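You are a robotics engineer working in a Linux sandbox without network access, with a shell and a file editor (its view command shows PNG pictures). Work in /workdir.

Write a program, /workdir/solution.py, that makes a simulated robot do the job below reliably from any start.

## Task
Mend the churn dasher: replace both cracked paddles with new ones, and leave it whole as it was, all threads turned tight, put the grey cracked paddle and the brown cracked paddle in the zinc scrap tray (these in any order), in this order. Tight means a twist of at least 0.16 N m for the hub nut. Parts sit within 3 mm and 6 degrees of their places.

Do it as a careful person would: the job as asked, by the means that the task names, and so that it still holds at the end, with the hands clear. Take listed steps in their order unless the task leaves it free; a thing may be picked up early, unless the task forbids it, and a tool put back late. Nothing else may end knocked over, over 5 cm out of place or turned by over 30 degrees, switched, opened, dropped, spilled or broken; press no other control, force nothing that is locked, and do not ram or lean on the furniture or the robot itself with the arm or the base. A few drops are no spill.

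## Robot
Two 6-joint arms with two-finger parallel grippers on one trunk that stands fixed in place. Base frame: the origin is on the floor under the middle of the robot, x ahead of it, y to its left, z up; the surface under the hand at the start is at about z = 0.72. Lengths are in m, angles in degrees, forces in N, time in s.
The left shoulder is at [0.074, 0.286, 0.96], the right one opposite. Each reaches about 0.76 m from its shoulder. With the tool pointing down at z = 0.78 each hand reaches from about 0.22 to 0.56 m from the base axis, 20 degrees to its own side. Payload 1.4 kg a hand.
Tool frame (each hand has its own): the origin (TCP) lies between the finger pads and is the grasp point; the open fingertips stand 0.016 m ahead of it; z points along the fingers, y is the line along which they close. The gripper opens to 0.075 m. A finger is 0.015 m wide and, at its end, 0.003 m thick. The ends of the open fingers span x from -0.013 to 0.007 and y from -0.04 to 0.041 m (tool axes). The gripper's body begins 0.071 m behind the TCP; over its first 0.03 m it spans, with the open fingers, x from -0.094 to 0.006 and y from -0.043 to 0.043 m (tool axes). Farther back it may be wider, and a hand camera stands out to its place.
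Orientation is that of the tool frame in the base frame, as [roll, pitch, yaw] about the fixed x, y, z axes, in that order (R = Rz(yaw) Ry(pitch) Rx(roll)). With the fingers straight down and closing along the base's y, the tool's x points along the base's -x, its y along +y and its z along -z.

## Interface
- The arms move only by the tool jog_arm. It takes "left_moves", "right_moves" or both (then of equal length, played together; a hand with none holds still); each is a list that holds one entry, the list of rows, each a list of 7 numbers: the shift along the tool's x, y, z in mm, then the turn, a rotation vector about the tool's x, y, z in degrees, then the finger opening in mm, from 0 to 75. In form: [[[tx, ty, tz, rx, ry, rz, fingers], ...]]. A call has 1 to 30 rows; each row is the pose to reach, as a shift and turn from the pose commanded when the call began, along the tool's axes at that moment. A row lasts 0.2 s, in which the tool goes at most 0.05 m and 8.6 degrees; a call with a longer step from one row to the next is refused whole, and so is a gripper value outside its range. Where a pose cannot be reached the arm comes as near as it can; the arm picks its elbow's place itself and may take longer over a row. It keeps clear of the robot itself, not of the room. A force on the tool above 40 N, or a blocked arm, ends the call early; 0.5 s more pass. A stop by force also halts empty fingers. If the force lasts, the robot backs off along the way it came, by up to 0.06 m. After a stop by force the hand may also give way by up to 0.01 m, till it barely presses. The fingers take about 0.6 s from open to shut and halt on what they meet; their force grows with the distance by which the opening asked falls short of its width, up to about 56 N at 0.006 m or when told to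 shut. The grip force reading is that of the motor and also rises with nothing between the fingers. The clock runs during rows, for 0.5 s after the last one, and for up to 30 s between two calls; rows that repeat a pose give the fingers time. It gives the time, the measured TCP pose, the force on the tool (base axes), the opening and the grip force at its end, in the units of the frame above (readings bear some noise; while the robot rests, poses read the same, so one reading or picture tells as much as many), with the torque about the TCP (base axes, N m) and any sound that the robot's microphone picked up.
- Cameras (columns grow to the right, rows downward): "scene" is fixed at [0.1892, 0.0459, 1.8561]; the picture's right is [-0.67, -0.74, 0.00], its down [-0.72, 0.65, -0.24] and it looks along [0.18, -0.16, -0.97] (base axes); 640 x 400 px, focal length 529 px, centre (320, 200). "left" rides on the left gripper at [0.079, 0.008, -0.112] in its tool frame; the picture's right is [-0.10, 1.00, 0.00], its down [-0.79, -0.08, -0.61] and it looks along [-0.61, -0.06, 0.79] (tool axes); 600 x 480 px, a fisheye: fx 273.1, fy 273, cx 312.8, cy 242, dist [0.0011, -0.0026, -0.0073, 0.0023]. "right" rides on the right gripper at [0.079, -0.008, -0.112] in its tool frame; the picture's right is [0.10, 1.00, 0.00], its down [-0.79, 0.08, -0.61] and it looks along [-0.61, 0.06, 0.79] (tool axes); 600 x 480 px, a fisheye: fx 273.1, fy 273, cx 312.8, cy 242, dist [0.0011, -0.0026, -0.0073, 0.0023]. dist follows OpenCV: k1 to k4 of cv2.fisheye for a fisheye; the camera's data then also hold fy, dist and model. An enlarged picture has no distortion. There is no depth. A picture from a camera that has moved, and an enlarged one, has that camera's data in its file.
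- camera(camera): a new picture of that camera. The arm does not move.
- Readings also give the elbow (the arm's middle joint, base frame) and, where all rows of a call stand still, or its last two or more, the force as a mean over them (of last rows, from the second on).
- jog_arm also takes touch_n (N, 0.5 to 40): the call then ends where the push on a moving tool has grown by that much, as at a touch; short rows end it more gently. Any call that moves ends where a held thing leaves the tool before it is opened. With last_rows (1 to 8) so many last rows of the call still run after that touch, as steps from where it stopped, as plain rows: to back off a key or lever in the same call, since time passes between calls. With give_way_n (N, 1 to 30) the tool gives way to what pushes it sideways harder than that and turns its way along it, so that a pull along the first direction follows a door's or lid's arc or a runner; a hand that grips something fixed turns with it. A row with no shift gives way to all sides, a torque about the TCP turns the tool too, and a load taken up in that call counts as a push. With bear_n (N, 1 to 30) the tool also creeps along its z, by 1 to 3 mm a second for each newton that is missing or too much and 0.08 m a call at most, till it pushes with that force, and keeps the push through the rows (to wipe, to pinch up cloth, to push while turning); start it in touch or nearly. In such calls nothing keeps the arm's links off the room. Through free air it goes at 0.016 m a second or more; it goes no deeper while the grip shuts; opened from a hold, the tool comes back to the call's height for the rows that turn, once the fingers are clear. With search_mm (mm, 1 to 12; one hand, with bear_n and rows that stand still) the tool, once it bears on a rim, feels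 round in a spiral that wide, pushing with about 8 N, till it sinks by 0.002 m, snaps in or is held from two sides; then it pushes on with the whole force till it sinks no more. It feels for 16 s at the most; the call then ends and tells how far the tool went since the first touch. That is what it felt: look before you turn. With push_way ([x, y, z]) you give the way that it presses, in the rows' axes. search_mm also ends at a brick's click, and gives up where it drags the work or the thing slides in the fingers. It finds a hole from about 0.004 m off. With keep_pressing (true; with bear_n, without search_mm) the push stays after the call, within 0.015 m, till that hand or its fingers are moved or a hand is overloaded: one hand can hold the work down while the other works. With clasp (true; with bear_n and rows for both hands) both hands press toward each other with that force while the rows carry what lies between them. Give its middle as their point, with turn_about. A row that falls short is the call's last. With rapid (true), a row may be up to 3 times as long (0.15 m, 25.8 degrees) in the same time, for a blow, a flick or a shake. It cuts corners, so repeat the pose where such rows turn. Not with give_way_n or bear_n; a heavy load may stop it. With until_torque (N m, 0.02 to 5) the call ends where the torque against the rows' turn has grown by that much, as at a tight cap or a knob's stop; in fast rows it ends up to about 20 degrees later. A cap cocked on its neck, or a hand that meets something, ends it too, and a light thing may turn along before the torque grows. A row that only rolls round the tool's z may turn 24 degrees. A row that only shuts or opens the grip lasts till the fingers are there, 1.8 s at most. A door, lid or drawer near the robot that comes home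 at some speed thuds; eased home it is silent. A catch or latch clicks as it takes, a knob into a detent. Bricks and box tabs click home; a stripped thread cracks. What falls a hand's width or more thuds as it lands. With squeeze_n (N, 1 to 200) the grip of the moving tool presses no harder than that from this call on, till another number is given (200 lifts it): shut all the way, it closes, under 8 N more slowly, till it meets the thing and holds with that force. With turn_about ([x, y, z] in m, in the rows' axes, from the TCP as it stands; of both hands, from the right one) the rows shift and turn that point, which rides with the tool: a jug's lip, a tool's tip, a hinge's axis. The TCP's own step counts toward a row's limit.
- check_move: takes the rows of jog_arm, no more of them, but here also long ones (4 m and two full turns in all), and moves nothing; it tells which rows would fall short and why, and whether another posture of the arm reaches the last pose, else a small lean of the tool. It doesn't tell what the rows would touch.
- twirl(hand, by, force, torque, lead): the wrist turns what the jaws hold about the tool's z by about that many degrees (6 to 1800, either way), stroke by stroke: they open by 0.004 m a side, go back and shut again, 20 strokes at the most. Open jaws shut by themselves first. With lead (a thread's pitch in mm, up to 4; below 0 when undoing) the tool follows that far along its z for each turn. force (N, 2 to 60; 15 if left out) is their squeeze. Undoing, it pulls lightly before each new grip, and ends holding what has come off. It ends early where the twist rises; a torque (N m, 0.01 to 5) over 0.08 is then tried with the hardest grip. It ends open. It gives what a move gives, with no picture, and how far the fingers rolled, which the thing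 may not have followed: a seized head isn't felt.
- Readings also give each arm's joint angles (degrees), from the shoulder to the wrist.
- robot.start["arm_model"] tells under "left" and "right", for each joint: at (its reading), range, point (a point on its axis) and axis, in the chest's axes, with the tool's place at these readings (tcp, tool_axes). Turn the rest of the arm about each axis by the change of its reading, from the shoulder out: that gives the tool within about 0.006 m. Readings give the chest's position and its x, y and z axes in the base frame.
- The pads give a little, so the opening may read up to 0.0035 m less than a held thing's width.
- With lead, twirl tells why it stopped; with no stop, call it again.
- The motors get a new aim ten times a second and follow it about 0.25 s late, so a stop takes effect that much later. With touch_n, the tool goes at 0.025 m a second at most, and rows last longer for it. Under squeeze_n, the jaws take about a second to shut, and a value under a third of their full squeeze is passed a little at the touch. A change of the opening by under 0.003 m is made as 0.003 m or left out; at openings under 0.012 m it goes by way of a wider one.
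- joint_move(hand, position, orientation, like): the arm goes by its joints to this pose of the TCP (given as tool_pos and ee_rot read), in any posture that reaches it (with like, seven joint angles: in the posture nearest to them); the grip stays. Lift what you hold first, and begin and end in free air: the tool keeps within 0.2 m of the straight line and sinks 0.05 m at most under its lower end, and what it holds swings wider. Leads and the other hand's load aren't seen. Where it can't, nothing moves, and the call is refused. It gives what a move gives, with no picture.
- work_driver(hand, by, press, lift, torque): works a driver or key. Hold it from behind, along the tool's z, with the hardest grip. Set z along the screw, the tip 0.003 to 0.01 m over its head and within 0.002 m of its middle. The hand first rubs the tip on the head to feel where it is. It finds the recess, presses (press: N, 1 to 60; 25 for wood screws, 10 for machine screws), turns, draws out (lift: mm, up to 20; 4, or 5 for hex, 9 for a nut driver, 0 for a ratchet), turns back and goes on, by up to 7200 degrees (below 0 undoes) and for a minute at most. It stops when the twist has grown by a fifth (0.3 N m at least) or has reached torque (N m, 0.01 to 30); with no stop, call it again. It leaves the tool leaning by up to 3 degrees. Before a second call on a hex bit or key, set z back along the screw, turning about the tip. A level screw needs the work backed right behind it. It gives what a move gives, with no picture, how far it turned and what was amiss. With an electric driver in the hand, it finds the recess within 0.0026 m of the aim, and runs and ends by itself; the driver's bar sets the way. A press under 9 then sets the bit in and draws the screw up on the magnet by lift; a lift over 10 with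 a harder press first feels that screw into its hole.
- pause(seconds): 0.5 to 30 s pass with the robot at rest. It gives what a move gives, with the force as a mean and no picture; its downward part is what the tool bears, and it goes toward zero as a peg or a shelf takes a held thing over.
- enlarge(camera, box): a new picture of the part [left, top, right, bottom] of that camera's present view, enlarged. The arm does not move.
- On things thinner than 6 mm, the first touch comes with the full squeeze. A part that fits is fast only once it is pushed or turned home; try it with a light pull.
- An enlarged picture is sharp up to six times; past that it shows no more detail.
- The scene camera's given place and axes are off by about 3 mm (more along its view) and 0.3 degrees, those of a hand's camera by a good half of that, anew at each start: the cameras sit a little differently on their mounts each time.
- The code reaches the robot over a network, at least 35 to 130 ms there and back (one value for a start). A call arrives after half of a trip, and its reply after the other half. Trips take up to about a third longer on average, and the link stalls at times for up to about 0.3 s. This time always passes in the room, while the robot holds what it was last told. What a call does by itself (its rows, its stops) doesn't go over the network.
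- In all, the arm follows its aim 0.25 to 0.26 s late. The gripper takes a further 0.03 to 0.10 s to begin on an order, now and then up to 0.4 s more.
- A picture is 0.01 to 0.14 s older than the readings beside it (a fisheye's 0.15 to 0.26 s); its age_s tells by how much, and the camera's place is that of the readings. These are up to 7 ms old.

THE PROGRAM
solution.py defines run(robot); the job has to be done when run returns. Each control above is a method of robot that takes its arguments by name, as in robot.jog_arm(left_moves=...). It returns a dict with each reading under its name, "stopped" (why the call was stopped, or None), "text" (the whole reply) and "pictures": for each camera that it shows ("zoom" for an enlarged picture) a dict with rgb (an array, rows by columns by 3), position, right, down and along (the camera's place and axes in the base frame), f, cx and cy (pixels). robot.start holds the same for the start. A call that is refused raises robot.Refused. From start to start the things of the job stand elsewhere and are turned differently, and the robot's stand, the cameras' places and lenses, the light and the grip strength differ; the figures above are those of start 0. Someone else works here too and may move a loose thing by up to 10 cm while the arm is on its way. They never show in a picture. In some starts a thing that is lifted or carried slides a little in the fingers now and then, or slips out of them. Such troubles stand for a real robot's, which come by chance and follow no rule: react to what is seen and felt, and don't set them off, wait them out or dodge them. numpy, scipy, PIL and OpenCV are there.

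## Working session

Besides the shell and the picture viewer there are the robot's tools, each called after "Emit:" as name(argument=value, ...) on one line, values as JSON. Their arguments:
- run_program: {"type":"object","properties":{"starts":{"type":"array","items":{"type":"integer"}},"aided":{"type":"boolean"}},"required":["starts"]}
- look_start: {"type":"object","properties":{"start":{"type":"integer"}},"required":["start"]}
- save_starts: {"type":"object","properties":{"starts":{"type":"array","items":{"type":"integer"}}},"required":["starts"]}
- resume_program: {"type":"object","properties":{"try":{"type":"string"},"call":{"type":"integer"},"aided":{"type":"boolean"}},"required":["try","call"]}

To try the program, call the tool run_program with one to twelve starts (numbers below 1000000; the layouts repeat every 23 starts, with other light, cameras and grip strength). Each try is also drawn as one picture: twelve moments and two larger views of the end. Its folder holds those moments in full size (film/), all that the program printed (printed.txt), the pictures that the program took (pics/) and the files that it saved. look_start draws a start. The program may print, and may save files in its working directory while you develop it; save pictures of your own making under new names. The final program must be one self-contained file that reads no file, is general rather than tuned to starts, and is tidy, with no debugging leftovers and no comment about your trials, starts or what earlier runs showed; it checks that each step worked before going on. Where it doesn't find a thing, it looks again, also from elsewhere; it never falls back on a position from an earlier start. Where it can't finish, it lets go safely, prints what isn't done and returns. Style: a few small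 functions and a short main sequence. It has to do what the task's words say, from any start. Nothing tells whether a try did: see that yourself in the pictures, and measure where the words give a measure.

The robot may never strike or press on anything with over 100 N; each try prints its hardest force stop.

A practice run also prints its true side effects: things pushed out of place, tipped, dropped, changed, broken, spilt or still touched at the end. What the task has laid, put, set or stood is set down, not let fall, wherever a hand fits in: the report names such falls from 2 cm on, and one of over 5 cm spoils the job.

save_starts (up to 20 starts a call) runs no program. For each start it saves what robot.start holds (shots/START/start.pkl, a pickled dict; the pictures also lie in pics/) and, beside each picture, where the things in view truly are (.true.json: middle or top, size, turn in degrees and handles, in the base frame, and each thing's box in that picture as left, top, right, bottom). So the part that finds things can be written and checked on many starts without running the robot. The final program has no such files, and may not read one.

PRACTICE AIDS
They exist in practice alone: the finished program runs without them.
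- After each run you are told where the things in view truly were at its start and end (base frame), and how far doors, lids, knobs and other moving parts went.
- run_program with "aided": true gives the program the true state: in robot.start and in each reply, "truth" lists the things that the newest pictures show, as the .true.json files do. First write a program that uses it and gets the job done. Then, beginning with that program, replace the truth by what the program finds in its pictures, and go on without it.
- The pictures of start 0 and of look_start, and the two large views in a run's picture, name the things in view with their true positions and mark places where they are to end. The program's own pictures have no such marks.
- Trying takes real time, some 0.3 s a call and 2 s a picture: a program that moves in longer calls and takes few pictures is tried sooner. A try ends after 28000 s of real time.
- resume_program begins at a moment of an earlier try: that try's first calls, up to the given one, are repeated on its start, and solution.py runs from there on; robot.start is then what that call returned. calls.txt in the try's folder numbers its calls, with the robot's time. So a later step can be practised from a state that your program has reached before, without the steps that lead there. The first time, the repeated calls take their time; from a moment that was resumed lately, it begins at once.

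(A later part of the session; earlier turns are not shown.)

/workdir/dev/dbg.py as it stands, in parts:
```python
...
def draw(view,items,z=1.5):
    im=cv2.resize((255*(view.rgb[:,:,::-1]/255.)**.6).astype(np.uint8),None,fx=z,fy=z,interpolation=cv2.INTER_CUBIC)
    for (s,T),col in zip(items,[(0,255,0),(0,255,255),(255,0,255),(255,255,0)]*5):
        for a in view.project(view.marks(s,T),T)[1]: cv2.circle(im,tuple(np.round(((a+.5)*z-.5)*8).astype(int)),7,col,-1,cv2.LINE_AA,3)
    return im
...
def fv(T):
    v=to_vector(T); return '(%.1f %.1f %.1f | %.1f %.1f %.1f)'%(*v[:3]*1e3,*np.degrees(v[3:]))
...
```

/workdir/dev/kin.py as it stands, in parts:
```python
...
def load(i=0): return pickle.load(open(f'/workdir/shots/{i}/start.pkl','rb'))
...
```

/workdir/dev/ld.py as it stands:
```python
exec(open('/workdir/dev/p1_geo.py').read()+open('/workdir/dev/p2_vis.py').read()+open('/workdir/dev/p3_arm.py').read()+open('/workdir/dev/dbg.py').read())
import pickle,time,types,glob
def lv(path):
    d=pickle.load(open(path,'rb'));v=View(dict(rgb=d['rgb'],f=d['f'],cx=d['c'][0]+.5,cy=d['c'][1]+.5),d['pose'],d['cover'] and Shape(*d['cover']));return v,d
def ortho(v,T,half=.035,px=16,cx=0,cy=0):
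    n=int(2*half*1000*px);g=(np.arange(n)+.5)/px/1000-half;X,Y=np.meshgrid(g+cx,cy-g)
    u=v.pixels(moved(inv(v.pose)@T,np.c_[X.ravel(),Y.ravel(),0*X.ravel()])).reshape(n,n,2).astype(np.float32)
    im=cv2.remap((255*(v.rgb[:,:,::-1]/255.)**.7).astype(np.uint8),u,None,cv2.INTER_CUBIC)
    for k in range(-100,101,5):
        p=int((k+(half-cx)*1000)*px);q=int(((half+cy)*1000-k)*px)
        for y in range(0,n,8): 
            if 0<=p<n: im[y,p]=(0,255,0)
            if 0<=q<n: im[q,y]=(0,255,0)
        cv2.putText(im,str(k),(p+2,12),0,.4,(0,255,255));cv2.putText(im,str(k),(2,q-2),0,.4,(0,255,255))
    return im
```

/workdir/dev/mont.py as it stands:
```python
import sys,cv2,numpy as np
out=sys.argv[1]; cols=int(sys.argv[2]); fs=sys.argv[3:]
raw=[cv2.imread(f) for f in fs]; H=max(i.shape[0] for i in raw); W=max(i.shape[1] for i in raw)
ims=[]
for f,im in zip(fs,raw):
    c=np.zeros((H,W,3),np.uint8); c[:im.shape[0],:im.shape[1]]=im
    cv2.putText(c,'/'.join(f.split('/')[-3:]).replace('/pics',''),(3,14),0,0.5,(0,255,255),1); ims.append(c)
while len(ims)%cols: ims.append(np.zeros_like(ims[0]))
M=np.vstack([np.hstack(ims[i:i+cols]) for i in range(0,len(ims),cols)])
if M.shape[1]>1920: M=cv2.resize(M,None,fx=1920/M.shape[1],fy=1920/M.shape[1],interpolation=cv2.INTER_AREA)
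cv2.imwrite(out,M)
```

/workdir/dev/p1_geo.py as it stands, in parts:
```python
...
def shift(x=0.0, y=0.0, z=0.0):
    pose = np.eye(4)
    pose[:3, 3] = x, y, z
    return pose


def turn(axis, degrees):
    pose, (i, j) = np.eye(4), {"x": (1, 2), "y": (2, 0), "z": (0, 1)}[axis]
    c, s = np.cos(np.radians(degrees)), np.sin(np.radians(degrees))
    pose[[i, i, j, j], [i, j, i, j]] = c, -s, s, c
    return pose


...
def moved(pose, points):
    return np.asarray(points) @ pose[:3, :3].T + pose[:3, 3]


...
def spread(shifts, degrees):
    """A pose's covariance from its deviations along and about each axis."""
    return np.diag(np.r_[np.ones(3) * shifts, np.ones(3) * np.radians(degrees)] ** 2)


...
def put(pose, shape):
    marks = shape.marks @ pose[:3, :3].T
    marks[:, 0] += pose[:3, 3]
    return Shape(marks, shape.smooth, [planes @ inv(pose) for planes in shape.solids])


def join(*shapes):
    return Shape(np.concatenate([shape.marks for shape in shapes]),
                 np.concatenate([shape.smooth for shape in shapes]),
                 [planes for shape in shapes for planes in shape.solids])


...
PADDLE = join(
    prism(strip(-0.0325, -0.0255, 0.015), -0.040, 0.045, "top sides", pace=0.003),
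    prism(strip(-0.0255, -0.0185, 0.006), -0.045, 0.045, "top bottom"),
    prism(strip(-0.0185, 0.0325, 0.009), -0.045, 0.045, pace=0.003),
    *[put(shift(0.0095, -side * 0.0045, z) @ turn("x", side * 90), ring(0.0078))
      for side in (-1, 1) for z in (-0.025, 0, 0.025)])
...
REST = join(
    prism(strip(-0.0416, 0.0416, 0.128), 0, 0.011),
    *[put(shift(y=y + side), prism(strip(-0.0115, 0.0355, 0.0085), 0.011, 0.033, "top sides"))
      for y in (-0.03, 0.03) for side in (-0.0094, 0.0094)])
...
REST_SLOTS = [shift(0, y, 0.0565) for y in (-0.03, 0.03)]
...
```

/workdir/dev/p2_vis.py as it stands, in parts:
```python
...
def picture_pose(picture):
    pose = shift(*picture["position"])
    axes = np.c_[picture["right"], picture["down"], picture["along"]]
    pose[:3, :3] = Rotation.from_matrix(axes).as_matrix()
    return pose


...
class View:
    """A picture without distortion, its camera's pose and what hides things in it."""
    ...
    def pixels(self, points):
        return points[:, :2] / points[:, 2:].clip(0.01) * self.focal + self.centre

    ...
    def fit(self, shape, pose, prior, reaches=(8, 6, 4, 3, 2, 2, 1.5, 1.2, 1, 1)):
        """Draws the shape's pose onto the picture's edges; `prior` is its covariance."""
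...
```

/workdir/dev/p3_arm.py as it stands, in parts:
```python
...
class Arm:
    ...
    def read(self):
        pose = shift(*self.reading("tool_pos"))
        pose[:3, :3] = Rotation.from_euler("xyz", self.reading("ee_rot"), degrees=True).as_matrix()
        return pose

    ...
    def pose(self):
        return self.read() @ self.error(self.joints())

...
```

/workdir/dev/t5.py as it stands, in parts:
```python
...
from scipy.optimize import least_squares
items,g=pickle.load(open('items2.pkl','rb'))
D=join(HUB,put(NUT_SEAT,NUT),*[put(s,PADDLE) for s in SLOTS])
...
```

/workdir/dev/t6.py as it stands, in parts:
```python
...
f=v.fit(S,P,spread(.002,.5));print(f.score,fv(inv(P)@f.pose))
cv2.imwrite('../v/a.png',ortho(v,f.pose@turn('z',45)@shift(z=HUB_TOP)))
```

```bash
cd /workdir; cut -c1-250 runs/010_start3/dev.txt; python3 dev/mont.py v/m.png 3 runs/010_start3/o00[123]*.jpg
```

```text
inhand 0.46 (-0.2 0.6 -0.5 | -0.4 -0.2 0.4)
try 0.003 0 hover (-3.6 0.6 5.5 | 0.1 0.4 -0.1) [([0.458, -0.231, 0.883], 10.0, 5)]
 pushed t 125.5 [447.5 -229.2 899.0 | -179.4 20.0 -170.1] F [-1.4 -0.9  9.8] M [-0.01  0.21  0.05] op 0.0296 29.2 q [10.7 19.8 99.2 38.1 91.   1.5]  
  at (-6.2 0.5 2.5 | 0.2 1.8 -0.2) [([0.459, -0.231, 0.882], 10.0, 1)]
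 up t 126.8 [441.2 -230.3 912.6 | -179.4 17.9 -170.0] F [-2.1 -1.3 -1.2] M [ 0.04 -0.03  0.05] op 0.0296 28.8 q [10.7 19.6 96.  43.7 91.   1.5]  
[([0.453, -0.232, 0.894], 10.0, 2)]
inhand 0.44 (0.3 0.2 -3.5 | 0.3 -0.5 0.4)
try 0 0.002 hover (0.2 -2.1 2.7 | 0.2 -0.0 -0.0) [([0.453, -0.229, 0.883], 9.0, 1)]
 pushed t 132.1 [444.7 -226.7 899.9 | -179.9 19.9 -170.6] F [2.1 0.5 8.2] M [-0.11  0.17  0.02] op 0.0296 28.8 q [10.9 19.4 99.6 38.3 90.7  2.2]  
  at (-3.6 -2.6 -0.2 | 0.0 1.2 -0.0) [([0.457, -0.228, 0.882], 10.0, 0)]
 up t 133.4 [440.0 -228.0 914.4 | -180.0 18.0 -170.6] F [-0.6 -1.5 -1.4] M [-0.05 -0.02 -0.02] op 0.0296 29.0 q [10.8 19.3 96.2 43.7 90.6  2.2]  
[([0.451, -0.229, 0.895], 10.0, 2)]
inhand 0.45 (0.1 -0.0 -0.5 | -0.0 -1.3 0.2)
try -0.002 0 hover (3.9 -0.8 3.8 | -0.2 -0.3 0.1) [([0.45, -0.229, 0.885], 10.0, 0)]
 pushed t 139.1 [442.6 -228.8 899.6 | 179.9 20.8 -170.9] F [ 0.3  0.7 10.5] M [-0.09  0.15  0.  ] op 0.0296 29.0 q [ 10.6  18.2 101.5  36.7  90.5   2.2]  
  at (-1.6 -0.9 -0.9 | -0.2 0.8 -0.0) [([0.454, -0.228, 0.882], 10.0, 1)]
 up t 140.4 [437.7 -229.5 912.6 | 179.9 18.9 -170.8] F [-2.6 -0.7 -1.6] M [ 0.   -0.03 -0.03] op 0.0296 29.4 q [10.6 18.  98.4 41.9 90.6  2.1]  
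[([0.449, -0.229, 0.893], 10.0, 1)]
inhand 0.43 (0.0 -0.0 -0.0 | -0.0 -0.1 0.1)
try 0 -0.001 hover (-0.1 1.0 4.4 | 0.0 0.2 -0.0) [([0.453, -0.23, 0.886], 9.0, 0)]
 pushed t 145.9 [443.0 -230.9 891.8 | -179.7 21.0 -170.9] F [1.8 0.1 6. ] M [ 0.01  0.23 -0.02] op 0.0296 29.5 q [ 10.4  18.5 103.   34.7  90.9   2.1]  
  at (-1.8 1.4 -8.7 | 0.2 0.9 -0.0) [([0.455, -0.23, 0.874], 9.0, 0)]
 up t 147.3 [438.4 -232.1 911.4 | -179.8 19.2 -170.9] F [-2.1  0.7 -3.4] M [ 0.02 -0.06 -0.06] op 0.0296 28.8 q [10.4 17.9 98.9 41.3 90.8  2. ]  
[([0.45, -0.231, 0.892], 9.0, 1)]
inhand 0.47 (-0.0 -0.1 -0.1 | -0.2 -0.2 0.4)
try 0 0 hover (-0.2 -0.8 0.3 | -0.4 0.0 0.1) [([0.455, -0.231, 0.882], 109.0, 0)]
 pushed t 156.3 [444.7 -232.3 891.6 | -179.2 20.4 -71.0] F [ 4.7 -0.2  8. ] M [-0.15  0.47  0.06] op 0.0298 28.8 q [   7.5   29.1   86.6   64.8   70.  -101.1]  
  at (-1.1 0.5 -9.0 | 0.5 0.2 -0.0) [([0.455, -0.23, 0.874], 109.0, 0)]
grip 0 t 156.3 [444.7 -232.3 891.6 | -179.2 20.4 -71.0] F [ 4.7 -0.2  8. ] M [-0.15  0.47  0.06] op 0.0298 28.8 q [   7.5   29.1   86.6   64.8   70.  -101.1]  
 turned t 158.9 [443.9 -228.3 890.5 | 178.9 16.9 90.5] F [-3.1 -0.3  2.8] M [-0.07  0.    0.07] op 0.0298 29.4 q [ 11.6  28.2  88.   63.1 107.1 102.1]  
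   90.5197730891678 [([0.455, -0.23, 0.873], -89.0, 0)]
  back err [-2.8  1.5 -2. ] ([0.455, -0.23, 0.873], -89.0, 0)
grip 1 t 163.9 [443.5 -230.6 885.6 | -179.8 18.5 -69.9] F [0.  0.6 1.3] M [ 0.    0.07 -0.01] op 0.0309 29.7 q [   8.7   29.4   87.4   63.9   72.  -101.1]  
 turned t 166.5 [444.3 -230.1 884.9 | -180.0 17.6 91.1] F [-5.9 -1.2  1.5] M [-0.04 -0.16  0.1 ] op 0.0309 30.2 q [ 11.6  29.6  87.3  63.6 107.5 101.9]  
   91.05472155505383 [([0.455, -0.23, 0.872], 72.0, 0)]
  back err [ 1.5 -1.1  1. ] ([0.455, -0.23, 0.872], 72.0, 0)
grip 2 t 171.6 [445.3 -234.3 887.8 | 179.1 18.2 -69.9] F [-3.7  0.   0.1] M [-0.06 -0.02 -0.03] op 0.0299 30.4 q [   8.3   30.6   85.2   66.1   72.6 -101.8]  
 turned t 174.6 [443.9 -225.6 886.2 | 180.0 16.7 91.1] F [-4.3 -1.1  0.7] M [ 0.08 -0.22  0.05] op 0.0299 30.2 q [ 11.8  29.6  87.   63.8 106.6 102. ]  
   91.1017545695606 [([0.455, -0.23, 0.872], -126.0, 0)]
  back err [0.9 0.1 1.6] ([0.455, -0.23, 0.872], -126.0, 0)
grip 3 t 179.6 [444.9 -232.8 887.5 | 179.3 18.3 -69.7] F [-3.3  0.3 -0.2] M [-0.09  0.02 -0.02] op 0.0309 30.7 q [   8.5   30.4   85.5   65.9   72.5 -101.8]  
 turned t 182.6 [444.1 -227.1 885.8 | 179.8 17.0 91.0] F [-5.8 -2.   1.3] M [ 0.05 -0.06  0.12] op 0.0309 30.5 q [ 11.7  29.4  87.4  63.5 106.9 101.9]  
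   91.01797338125071 [([0.455, -0.23, 0.871], 34.0, 0)]
  back err [ 0.6 -0.7 -1.5] ([0.455, -0.23, 0.871], 34.0, 0)
grip 4 t 187.7 [444.3 -233.5 883.9 | 179.3 18.3 -69.7] F [-5.5  0.5  0.2] M [-0.05 -0.07 -0.06] op 0.0303 30.8 q [   8.4   30.5   86.2   65.1   72.5 -101.9]  
 turned t 190.3 [444.0 -226.4 883.0 | 179.9 17.0 90.9] F [-5.9 -0.3  0.7] M [ 0.04 -0.2   0.07] op 0.0299 29.4 q [ 11.9  29.7  87.6  63.2 107.  102.3]  
   90.92313046849385 [([0.455, -0.23, 0.87], -162.0, 0)]
  back err [-0.7  0.5  0.8] ([0.455, -0.23, 0.87], -162.0, 0)
grip 5 t 195.4 [444.2 -232.1 885.7 | 179.5 18.2 -70.0] F [-2.5 -0.2 -0.3] M [-0.02 -0.05 -0.01] op 0.0309 25.7 q [   8.6   30.1   86.3   65.    72.4 -101.3]  
 turned t 198.9 [444.7 -228.3 884.5 | -179.8 17.2 90.8] F [-1.2 -0.3  2.7] M [ 0.07 -0.11  0.08] op 0.0309 30.7 q [ 11.6  29.9  86.9  63.9 107.  102.2]  
   90.82731618945411 [([0.455, -0.23, 0.869], -3.0, 0)]
  back err [ 1.1 -0.7  0. ] ([0.455, -0.23, 0.869], -3.0, 0)
grip 6 t 204.0 [445.1 -233.4 885.1 | 179.3 18.0 -70.0] F [-0.4  2.5 -0.1] M [-0.03 -0.02 -0.07] op 0.0303 31.2 q [   8.5   30.5   85.9   65.3   72.7 -101.5]  
 turned t 207.4 [444.2 -226.4 883.3 | -179.6 16.7 91.0] F [-6.9 -0.5  1.1] M [ 0.06 -0.25  0.1 ] op 0.0299 29.7 q [ 11.7  30.   87.   63.8 106.5 102.1]  
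   90.99957591059483 [([0.455, -0.23, 0.869], 162.0, 0)]
  back err [0.6 0.1 0.6] ([0.455, -0.23, 0.869], 162.0, 0)
grip 7 t 212.5 [444.2 -232.3 884.4 | 179.4 18.1 -69.8] F [-2.2  0.6 -0.5] M [-0.02  0.   -0.01] op 0.0309 30.5 q [   8.6   30.4   86.3   64.9   72.5 -101.5]  
 turned t 215.5 [444.1 -228.5 882.8 | 179.8 17.5 90.9] F [-6.2 -1.4  0.5] M [ 0.   -0.11  0.11] op 0.0309 30.4 q [ 11.7  29.6  87.8  63.  107.4 102.1]  
   90.9471128380015 [([0.455, -0.23, 0.868], -38.0, 0)]
  back err [-1.9  0.6 -0.2] ([0.455, -0.23, 0.868], -38.0, 0)
grip 8 t 220.7 [444.0 -231.9 882.7 | 179.9 18.2 -69.7] F [-0.1  0.6 -0.6] M [-0.1   0.   -0.04] op 0.0301 31.0 q [   8.6   29.9   87.3   63.9   72.3 -101.5]  
 turned t 223.7 [444.4 -229.3 881.4 | 179.7 17.7 91.1] F [-2.9 -1.3 -0.8] M [ 0.08 -0.11  0.09] op 0.0298 29.2 q [ 11.7  29.6  88.1  62.5 107.6 101.9]  
   91.05847654498777 [([0.455, -0.23, 0.867], 126.0, 0)]
  back err [ 0.5  0.  -0.8] ([0.455, -0.23, 0.867], 126.0, 0)
grip 9 t 228.6 [444.8 -232.8 882.0 | 179.8 18.2 -69.6] F [2.4 0.3 1.2] M [-0.07 -0.01 -0.02] op 0.0309 30.7 q [   8.5   30.3   87.    64.    72.5 -101.8]  
 turned t 234.7 [443.9 -227.3 880.2 | 179.9 17.3 91.1] F [-3.9 -1.2  0.7] M [ 0.08 -0.01  0.14] op 0.0309 30.2 q [ 11.8  29.8  88.1  62.5 107.2 102. ]  
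   91.13618322727893 [([0.455, -0.23, 0.867], -75.0, 0)]
  back err [-0.9 -0.8  0.7] ([0.455, -0.23, 0.867], -75.0, 0)
grip 10 t 239.8 [444.3 -233.1 882.4 | 179.5 18.1 -69.7] F [-1.8  0.9 -0.4] M [-0.09  0.1  -0.03] op 0.0303 30.7 q [   8.6   30.3   86.8   64.3   72.7 -101.7]  
 turned t 245.4 [444.4 -226.5 880.7 | -179.6 16.8 90.7] F [-6.7 -1.4  1. ] M [ 0.04 -0.22  0.1 ] op 0.0299 28.7 q [ 11.7  30.2  87.3  63.3 106.6 102.4]  
   90.70515613842264 [([0.455, -0.23, 0.866], 90.0, 0)]
  back err [2.  0.6 0. ] ([0.455, -0.23, 0.866], 90.0, 0)
grip 11 t 250.5 [444.6 -232.6 880.6 | 179.2 18.0 -70.0] F [-2.2  0.9  0.2] M [-0.05 -0.07 -0.03] op 0.0309 31.1 q [   8.7   30.7   86.6   64.3   72.7 -101.3]  
 turned t 255.7 [444.2 -228.6 879.9 | 179.5 17.3 123.3] F [1.  0.5 0.4] M [-0.03  0.04 -0.02] op 0.0309 30.3 q [ 11.6  25.8  94.2  50.  106.1  67.9] stopped in row 22 (right hand): the torque grew by the amount asked; the commanded pose is now the me
   123.34535961759569 [([0.455, -0.23, 0.865], -75.0, 0)]
time_s: 255.7
left_tool_pos: [0.3574, 0.0424, 0.8806]
left_ee_rot: [178.9, 44.7, 109.8]
left_force: [0.1, 0.0, -0.3]
left_ft_torque: [0.01, 0.01, 0.0]
left_opening: 0.075
left_grip_force: 0.1
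left_joint angles: [33.9, 8.5, 0.0, 127.3, 5.0, 66.3, -27.4]
left_elbow: [0.1092, 0.2668, 1.2211]
right_tool_pos: [0.4565, -0.2262, 0.8826]
right_ee_rot: [176.5, 18.5, 121.6]
right_force: [1.0, 0.5, 0.4]
right_ft_torque: [-0.03, 0.04, -0.02]
right_opening: 0.0309
right_grip_force: 30.3
right_joint angles: [11.6, 25.8, 0.0, 94.2, 50.0, 106.1, 67.9]
right_elbow: [0.1919, -0.2731, 1.1979]
right joints allow 
CHECKPOINT tight 255.7
regrip t 262.8 [443.0 -231.6 881.4 | -179.8 17.9 -139.7] F [-0.1  1.4  0.3] M [-0.13 -0.02 -0.08] op 0.0303 52.4 q [  9.6  22.5  99.2  39.9  81.4 -28.7]  
[([0.455, -0.23, 0.865], -75.0, 0)]
 step 3 t 263.8 [443.2 -231.5 881.6 | 180.0 17.9 -141.3] F [ 2.3  1.1 -0.6] M [-0.07  0.05  0.08] op 0.0303 52.0 q [  9.5  22.5  99.2  39.7  81.5 -27.2]  
     -141.3 [([0.455, -0.23, 0.865], -76.0, 0)] None []
 step 6 t 264.8 [443.9 -231.1 881.5 | 179.6 18.0 -144.3] F [0.5 1.  0.3] M [-0.01  0.    0.07] op 0.0299 52.3 q [  9.4  22.5  99.2  39.2  82.  -24.2]  
     -144.3 [([0.455, -0.23, 0.865], -76.0, 0)] None []
 step 9 t 265.7 [444.1 -231.0 881.8 | 179.5 18.1 -146.7] F [3.8 0.9 0. ] M [-0.15 -0.2   0.14] op 0.0298 52.1 q [  9.5  22.5  99.3  39.   82.6 -22. ]  
     -146.7 [([0.455, -0.23, 0.865], -77.0, 0)] None []
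 step 12 t 266.7 [444.4 -230.9 881.7 | 179.4 17.9 -149.1] F [1.3 0.5 0.9] M [-0.21 -0.22  0.2 ] op 0.0298 52.0 q [  9.5  22.5  99.3  38.8  83.2 -19.7]  
     -149.1 [([0.455, -0.23, 0.865], -79.0, 0)] None []
 step 15 t 267.6 [444.6 -230.8 881.4 | 179.4 18.0 -151.9] F [1.8 0.1 0.7] M [-0.19 -0.2   0.22] op 0.0296 51.7 q [  9.5  22.5  99.3  38.5  84.  -16.8]  
     -151.9 [([0.455, -0.23, 0.865], -81.0, 0)] None []
 step 18 t 268.6 [444.5 -230.3 881.5 | 179.5 18.2 -154.8] F [2.8 0.8 0.5] M [-0.01  0.06  0.34] op 0.0296 52.0 q [  9.7  22.1  99.9  37.7  84.9 -14. ]  
     -154.8 [([0.455, -0.23, 0.865], -83.0, 0)] None []
 step 21 t 269.5 [444.7 -230.6 881.4 | 179.4 18.2 -157.4] F [3.6 1.4 0. ] M [-0.18 -0.02  0.38] op 0.0294 52.6 q [  9.7  22.1  99.9  37.5  85.6 -11.4]  
     -157.4 [([0.455, -0.23, 0.865], -85.0, 0)] None []
 step 24 t 270.5 [444.9 -230.6 881.5 | 179.5 18.2 -160.0] F [ 2.6 -0.3  0.4] M [-0.15 -0.06  0.48] op 0.0294 51.7 q [  9.7  22.1 100.   37.3  86.4  -9. ]  
     -160.0 [([0.455, -0.23, 0.865], -87.0, 0)] None []
 step 27 t 271.4 [445.0 -230.4 881.5 | 179.5 18.2 -162.9] F [ 2.9 -0.2 -0.2] M [ 0.01 -0.03  0.51] op 0.0294 51.9 q [  9.9  22.  100.1  37.1  87.4  -6. ]  
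     -162.9 [([0.455, -0.23, 0.865], -89.0, 0)] None []
 step 30 t 272.4 [445.0 -230.5 881.5 | 179.5 18.2 -165.3] F [ 3.6 -0.1  0.3] M [-0.13  0.    0.52] op 0.0294 51.8 q [  9.9  22.  100.2  37.   88.2  -3.7]  
     -165.3 [([0.455, -0.23, 0.865], -92.0, 0)] None []
 step 33 t 273.4 [445.2 -230.8 881.4 | 179.5 18.2 -168.4] F [ 2.  -0.6 -0.3] M [-0.05  0.    0.61] op 0.0296 51.9 q [ 10.   22.  100.2  36.9  89.2  -0.7]  
     -168.4 [([0.455, -0.23, 0.865], -94.0, 0)] None []
 step 36 t 274.3 [445.4 -230.2 881.5 | 179.6 18.3 -170.1] F [ 3.9 -0.8 -0.9] M [0.06 0.07 0.82] op 0.0296 52.1 q [ 10.1  22.  100.2  36.8  89.9   1.1]  
     -170.1 [([0.455, -0.23, 0.865], -94.0, 0)] None []
 step 39 t 275.3 [445.5 -230.3 881.3 | 179.5 18.2 -173.3] F [ 0.7 -1.1 -0.4] M [-0.01 -0.05  0.75] op 0.0299 52.0 q [ 10.2  22.  100.2  36.8  90.8   4.2]  
     -173.3 [([0.455, -0.23, 0.865], -95.0, 0)] None []
```

View /workdir/v/m.png

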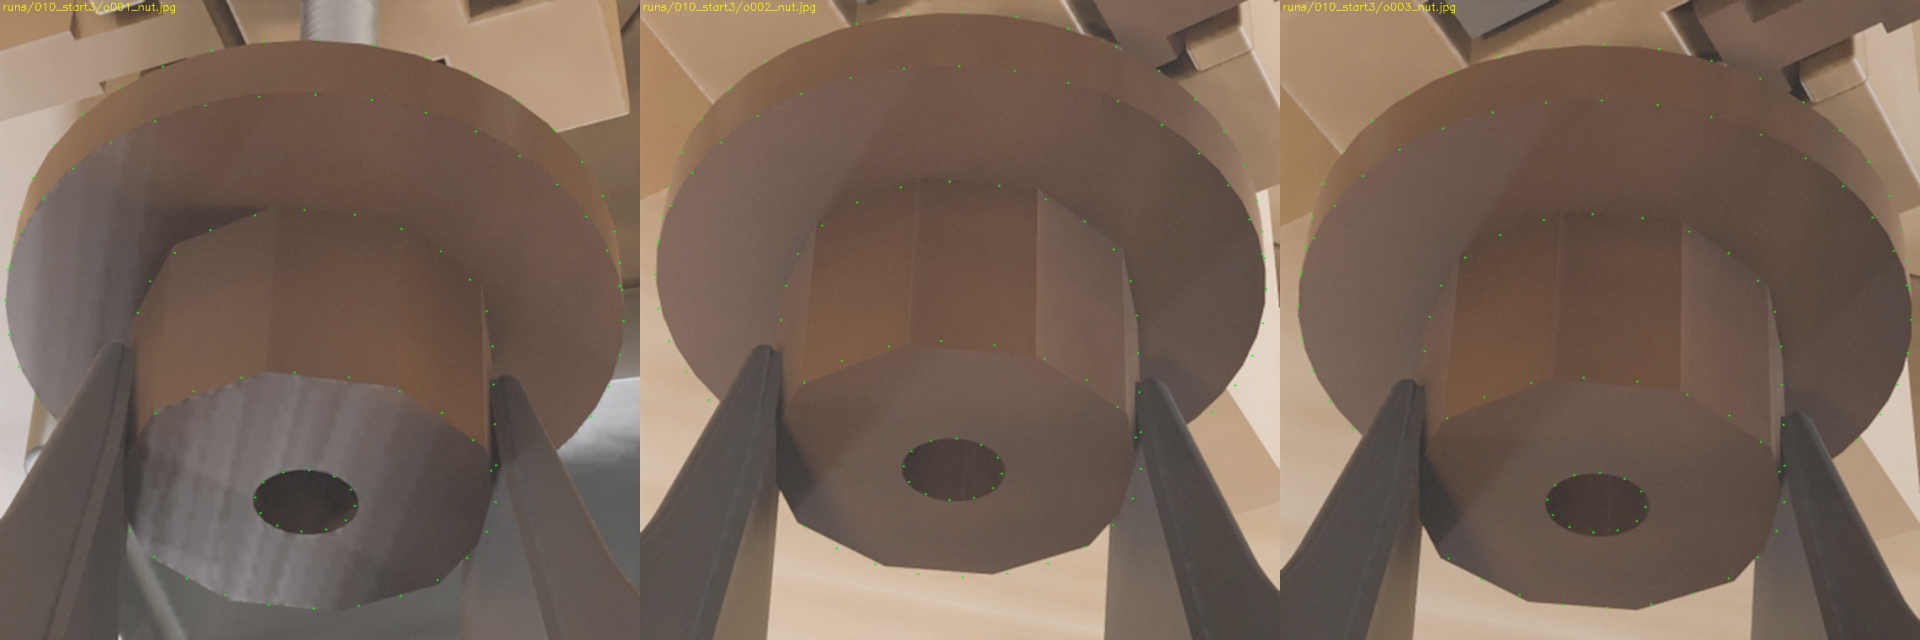

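```bash
cd /workdir/dev; python3 -c "
import pickle,numpy as np
np.set_printoptions(precision=4,suppress=True,linewidth=170)
for st in (3,11):
  s=pickle.load(open(f'../shots/{st}/start.pkl','rb'))
  for h in ('left','right'):
    m=s['arm_model'][h]
    print(st,h);[print(' ',k,np.array(v).tolist()) for k,v in m.items()]
  print(s['chest position'],s['chest axes'])
"; cat kin.py | head -50
```

```text
3 left
  at [-21.53, 6.28, 0.0, 93.5, 80.47, 90.78, -21.26]
  range [[-148.0, 173.0], [-88.0, 118.0], [0.0, 0.0], [2.0, 175.0], [-88.0, 88.0], [2.0, 178.0], [-118.0, 118.0]]
  point [[0.06, 0.3, -0.0409], [0.0786, 0.3073, 0.0], [0.0786, 0.3073, 0.0], [0.1055, 0.3179, 0.2624], [0.3396, 0.4103, 0.2799], [0.376, 0.4247, 0.2058], [0.3389, 0.4106, 0.1706]]
  axis [[0.0, 0.0, -1.0], [-0.367, 0.9302, 0.0], [0.0, 0.0, 0.0], [-0.367, 0.9302, 0.0], [-0.367, 0.9302, 0.0], [0.9302, 0.367, -0.0043], [0.0091, -0.0112, 0.9999]]
  slides [False, False, False, False, False, False, False]
  tcp [0.2938, 0.4118, 0.04]
  tool_axes [[-1.0, -0.0048, 0.009], [-0.0047, 0.9999, 0.0112], [-0.0091, 0.0112, -0.9999]]
3 right
  at [-44.74, 3.24, 0.0, 96.37, 79.83, 90.82, -44.54]
  range [[-148.0, 173.0], [-88.0, 118.0], [0.0, 0.0], [2.0, 175.0], [-88.0, 88.0], [2.0, 178.0], [-118.0, 118.0]]
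  point [[0.06, -0.3, -0.0409], [0.0742, -0.3141, 0.0], [0.0742, -0.3141, 0.0], [0.0848, -0.3246, 0.2636], [0.2635, -0.5016, 0.2819], [0.2921, -0.53, 0.2082], [0.2639, -0.5028, 0.1726]]
  axis [[0.0, 0.0, 1.0], [0.7039, 0.7103, 0.0], [0.0, 0.0, 0.0], [0.7039, 0.7103, 0.0], [0.7039, 0.7103, 0.0], [-0.7102, 0.7039, -0.0098], [-0.0031, -0.017, -0.9999]]
  slides [False, False, False, False, False, False, False]
  tcp [0.2195, -0.5048, 0.0417]
  tool_axes [[-1.0, 0.0037, 0.0031], [0.0036, 0.9998, -0.0171], [-0.0031, -0.017, -0.9999]]
[-0.0001, 0.0001, 0.9601] [[1.0, 0.0, 0.0], [0.0, 1.0, 0.0], [0.0, 0.0, 1.0]]
11 left
  at [-20.48, 6.59, 0.0, 93.05, 80.23, 90.57, -20.17]
  range [[-148.0, 173.0], [-88.0, 118.0], [0.0, 0.0], [2.0, 175.0], [-88.0, 88.0], [2.0, 178.0], [-118.0, 118.0]]
  point [[0.06, 0.3, -0.0409], [0.0787, 0.307, 0.0], [0.0787, 0.307, 0.0], [0.1071, 0.3176, 0.2623], [0.3428, 0.4056, 0.2804], [0.38, 0.4195, 0.2065], [0.3429, 0.406, 0.1711]]
  axis [[0.0, 0.0, -1.0], [-0.3498, 0.9368, 0.0], [0.0, 0.0, 0.0], [-0.3498, 0.9368, 0.0], [-0.3498, 0.9368, 0.0], [0.9368, 0.3498, 0.0024], [0.0013, -0.0102, 0.9999]]
  slides [False, False, False, False, False, False, False]
  tcp [0.2988, 0.4071, 0.0402]
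  tool_axes [[-1.0, -0.0054, 0.0012], [-0.0054, 0.9999, 0.0102], [-0.0013, 0.0102, -0.9999]]
11 right
  at [-46.44, 3.98, 0.0, 95.49, 80.15, 90.63, -45.92]
  range [[-148.0, 173.0], [-88.0, 118.0], [0.0, 0.0], [2.0, 175.0], [-88.0, 88.0], [2.0, 178.0], [-118.0, 118.0]]
  point [[0.06, -0.3, -0.0409], [0.0738, -0.3145, 0.0], [0.0738, -0.3145, 0.0], [0.0864, -0.3278, 0.2634], [0.2598, -0.51, 0.2822], [0.2873, -0.539, 0.2085], [0.26, -0.5108, 0.1729]]
  axis [[0.0, 0.0, 1.0], [0.7246, 0.6891, 0.0], [0.0, 0.0, 0.0], [0.7246, 0.6891, 0.0], [0.7246, 0.6891, 0.0], [-0.6891, 0.7246, -0.0066], [-0.0034, -0.0123, -0.9999]]
  slides [False, False, False, False, False, False, False]
  tcp [0.2155, -0.512, 0.0421]
  tool_axes [[-1.0, 0.009, 0.0033], [0.009, 0.9999, -0.0124], [-0.0034, -0.0123, -0.9999]]
[0.0001, -0.0, 0.9599] [[1.0, 0.0, 0.0], [0.0, 1.0, 0.0], [0.0, 0.0, 1.0]]
import numpy as np, pickle
from scipy.spatial.transform import Rotation as Rot
from scipy.optimize import least_squares
def load(i=0): return pickle.load(open(f'/workdir/shots/{i}/start.pkl','rb'))
class Arm:
    def __init__(s,st,hand):
        m=st['arm_model'][hand]; idx=[0,1,3,4,5,6]
        s.at=np.array(m['at'])[idx]; s.rng=np.array(m['range'])[idx]
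        s.pt=np.array(m['point'])[idx]+st['chest position']; s.ax=np.array(m['axis'])[idx]
        s.T=np.eye(4); s.T[:3,3]=np.array(m['tcp'])+st['chest position']; s.T[:3,:3]=Rot.from_matrix(np.array(m['tool_axes']).T).as_matrix()
    def fk(s,q):
        T=np.eye(4)
        for p,a,d in zip(s.pt,s.ax,np.radians(q-s.at)):
            R=Rot.from_rotvec(a/np.linalg.norm(a)*d).as_matrix(); M=np.eye(4); M[:3,:3]=R; M[:3,3]=p-R@p; T=T@M
        return T@s.T
    def ik(s,G,q0=None):
        def f(q):
            T=s.fk(q); return np.r_[(T[:3,3]-G[:3,3])*1000, np.degrees(Rot.from_matrix(T[:3,:3]@G[:3,:3].T).as_rotvec())*3]
        r=least_squares(f,s.at if q0 is None else q0,bounds=(s.rng[:,0],s.rng[:,1]))
        return r.x,np.linalg.norm(r.fun)
def down(p,yaw,tilt=0):
    # yaw: direction of tool x in base, tilt: about tool y
    x=np.array([np.cos(np.radians(yaw)),np.sin(np.radians(yaw)),0]); z=np.array([0,0,-1.]); y=np.cross(z,x)
    T=np.eye(4); T[:3,:3]=np.c_[x,y,z]@Rot.from_euler('y',tilt,degrees=True).as_matrix(); T[:3,3]=p; return T
```

```bash
cd /workdir/dev; cat > t7.py <<'E'
exec(open('ld.py').read())
items,g=pickle.load(open('items2.pkl','rb'))
R=join(REST,*[put(s,PADDLE) for s in REST_SLOTS]);ims=[]
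for it in items:
    if it['cam']!='left' or it['st'] not in (6,13,21): continue
    v=View(it['p'],picture_pose(it['p']));W=v.pose@it['M']
    f=v.fit(R,W,spread(.003,2));print(it['st'],it['k'],f.score,fv(inv(W)@f.pose))
    ims.append(cv2.resize(draw(v,[(R,f.pose)],1),(600,600)))
    if it['st']==13 and it['k']==2:
        T=f.pose@REST_SLOTS[0];a=ortho(v,T@shift(x=-.0325)@turn('z',-90)@turn('x',90),.05,8);b=ortho(v,T@shift(z=.045),.05,8)
        T=f.pose@REST_SLOTS[1];c=ortho(v,T@shift(x=-.0325)@turn('z',-90)@turn('x',90),.05,8);d=ortho(v,T@shift(z=.045),.05,8)
        cv2.imwrite('../v/b.png',np.vstack([np.hstack([a,b]),np.hstack([c,d])]))
cv2.imwrite('../v/a.png',np.vstack([np.hstack(ims[:3]),np.hstack(ims[3:6])]))
E
python3 t7.py
```

```text
13 2 0.620989812924503 (-0.4 -0.0 0.1 | -0.0 0.2 0.0)
13 3 0.5649515805147463 (-0.3 0.0 -0.0 | -0.0 0.1 -0.0)
21 2 0.6202527238275382 (-0.4 -0.0 -0.0 | -0.0 0.2 -0.0)
21 3 0.633733342641706 (-0.4 -0.1 0.1 | -0.0 0.1 -0.1)
6 2 0.6480259163950156 (-0.4 -0.0 0.0 | -0.0 0.3 -0.0)
6 3 0.5942312947116684 (-0.3 0.0 -0.0 | -0.0 0.1 -0.1)
```

View /workdir/v/a.png

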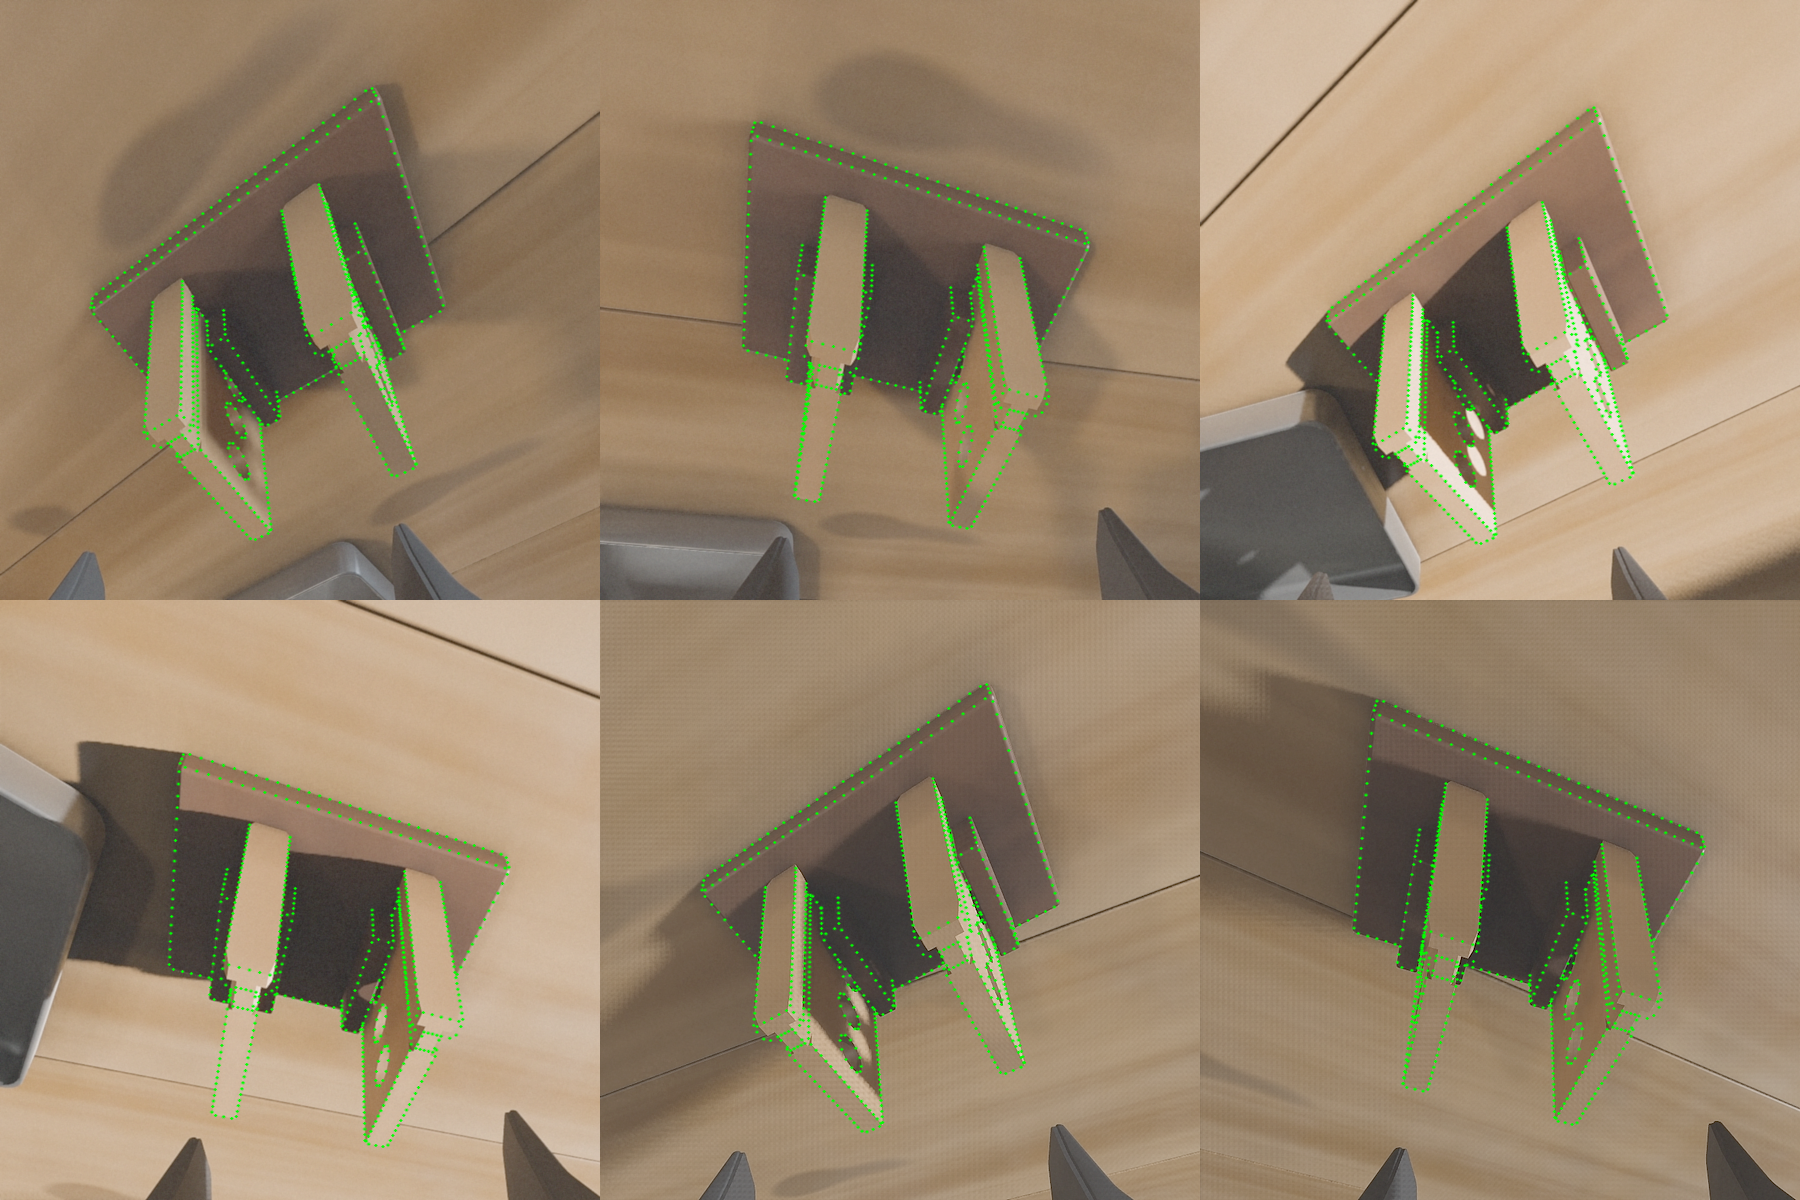

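```bash
cd /workdir/dev; cat > t7.py <<'E'
exec(open('ld.py').read())
items,g=pickle.load(open('items2.pkl','rb'))
R=join(REST,*[put(s,PADDLE) for s in REST_SLOTS]);ims=[]
for it in items:
    if it['cam']!='left' or it['st'] not in (21,) or it['k']!=2: continue
    v=View(it['p'],picture_pose(it['p']));W=v.pose@it['M']
    f=v.fit(R,W,spread(.003,2))
    for s in REST_SLOTS:
        T=f.pose@s
        ims.append(np.hstack([ortho(v,T@shift(x=-.0325)@turn('z',-90)@turn('x',90),.05,6),ortho(v,T@shift(z=.045),.05,6),ortho(v,T@shift(y=-.0045)@turn('x',90),.05,6)]))
cv2.imwrite('../v/a.png',np.vstack(ims))
E
python3 t7.py
```

```text
(no output)
```

View /workdir/v/a.png

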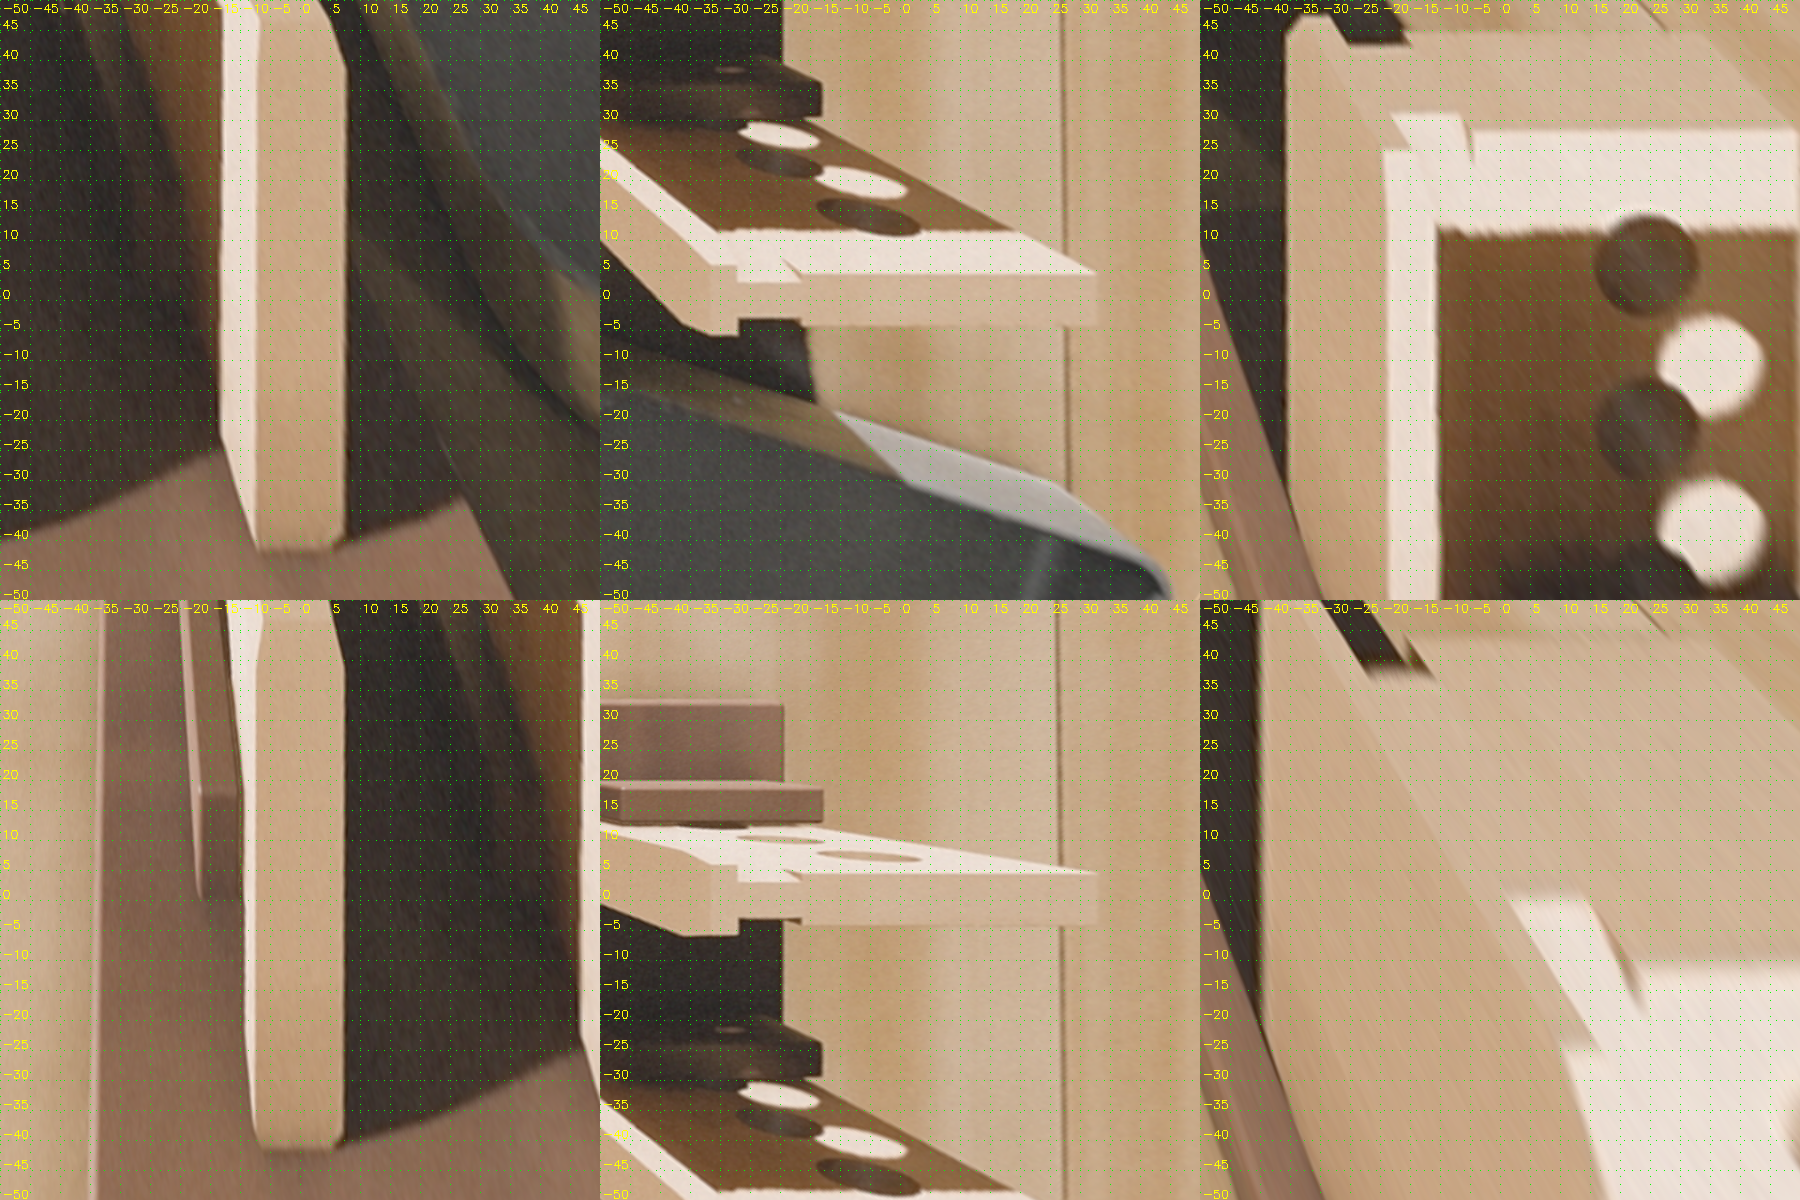

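```bash
cd /workdir/dev; cat > t8.py <<'E'
exec(open('ld.py').read())
import json
ims=[]
for st in range(12):
    s=pickle.load(open(f'../shots/{st}/start.pkl','rb'));p=s['pictures']['scene'];ims.append(p['rgb'][:,:,::-1])
    v=View(p,picture_pose(p));im=ims[-1]=(255*(ims[-1]/255.)**.7).astype(np.uint8).copy()
    pts=np.array([(.22,-.52,.72),(.72,-.52,.72),(.72,.52,.72),(.22,.52,.72)]);cv2.polylines(im,[v.pixels(moved(inv(v.pose),pts)).astype(np.int32)],True,(0,255,0))
cv2.imwrite('../v/a.png',np.vstack([np.hstack(ims[k:k+3]) for k in (0,3,6,9)]))
E
python3 t8.py; cd ..; python3 dev/mont.py v/m.png 3 runs/009_start3/pics/000_left.png runs/008_start1/pics/000_left.png shots/0/pics/*left.png shots/4/pics/*left.png shots/7/pics/*right.png shots/9/pics/*left.png
```

```text
(no output)
```

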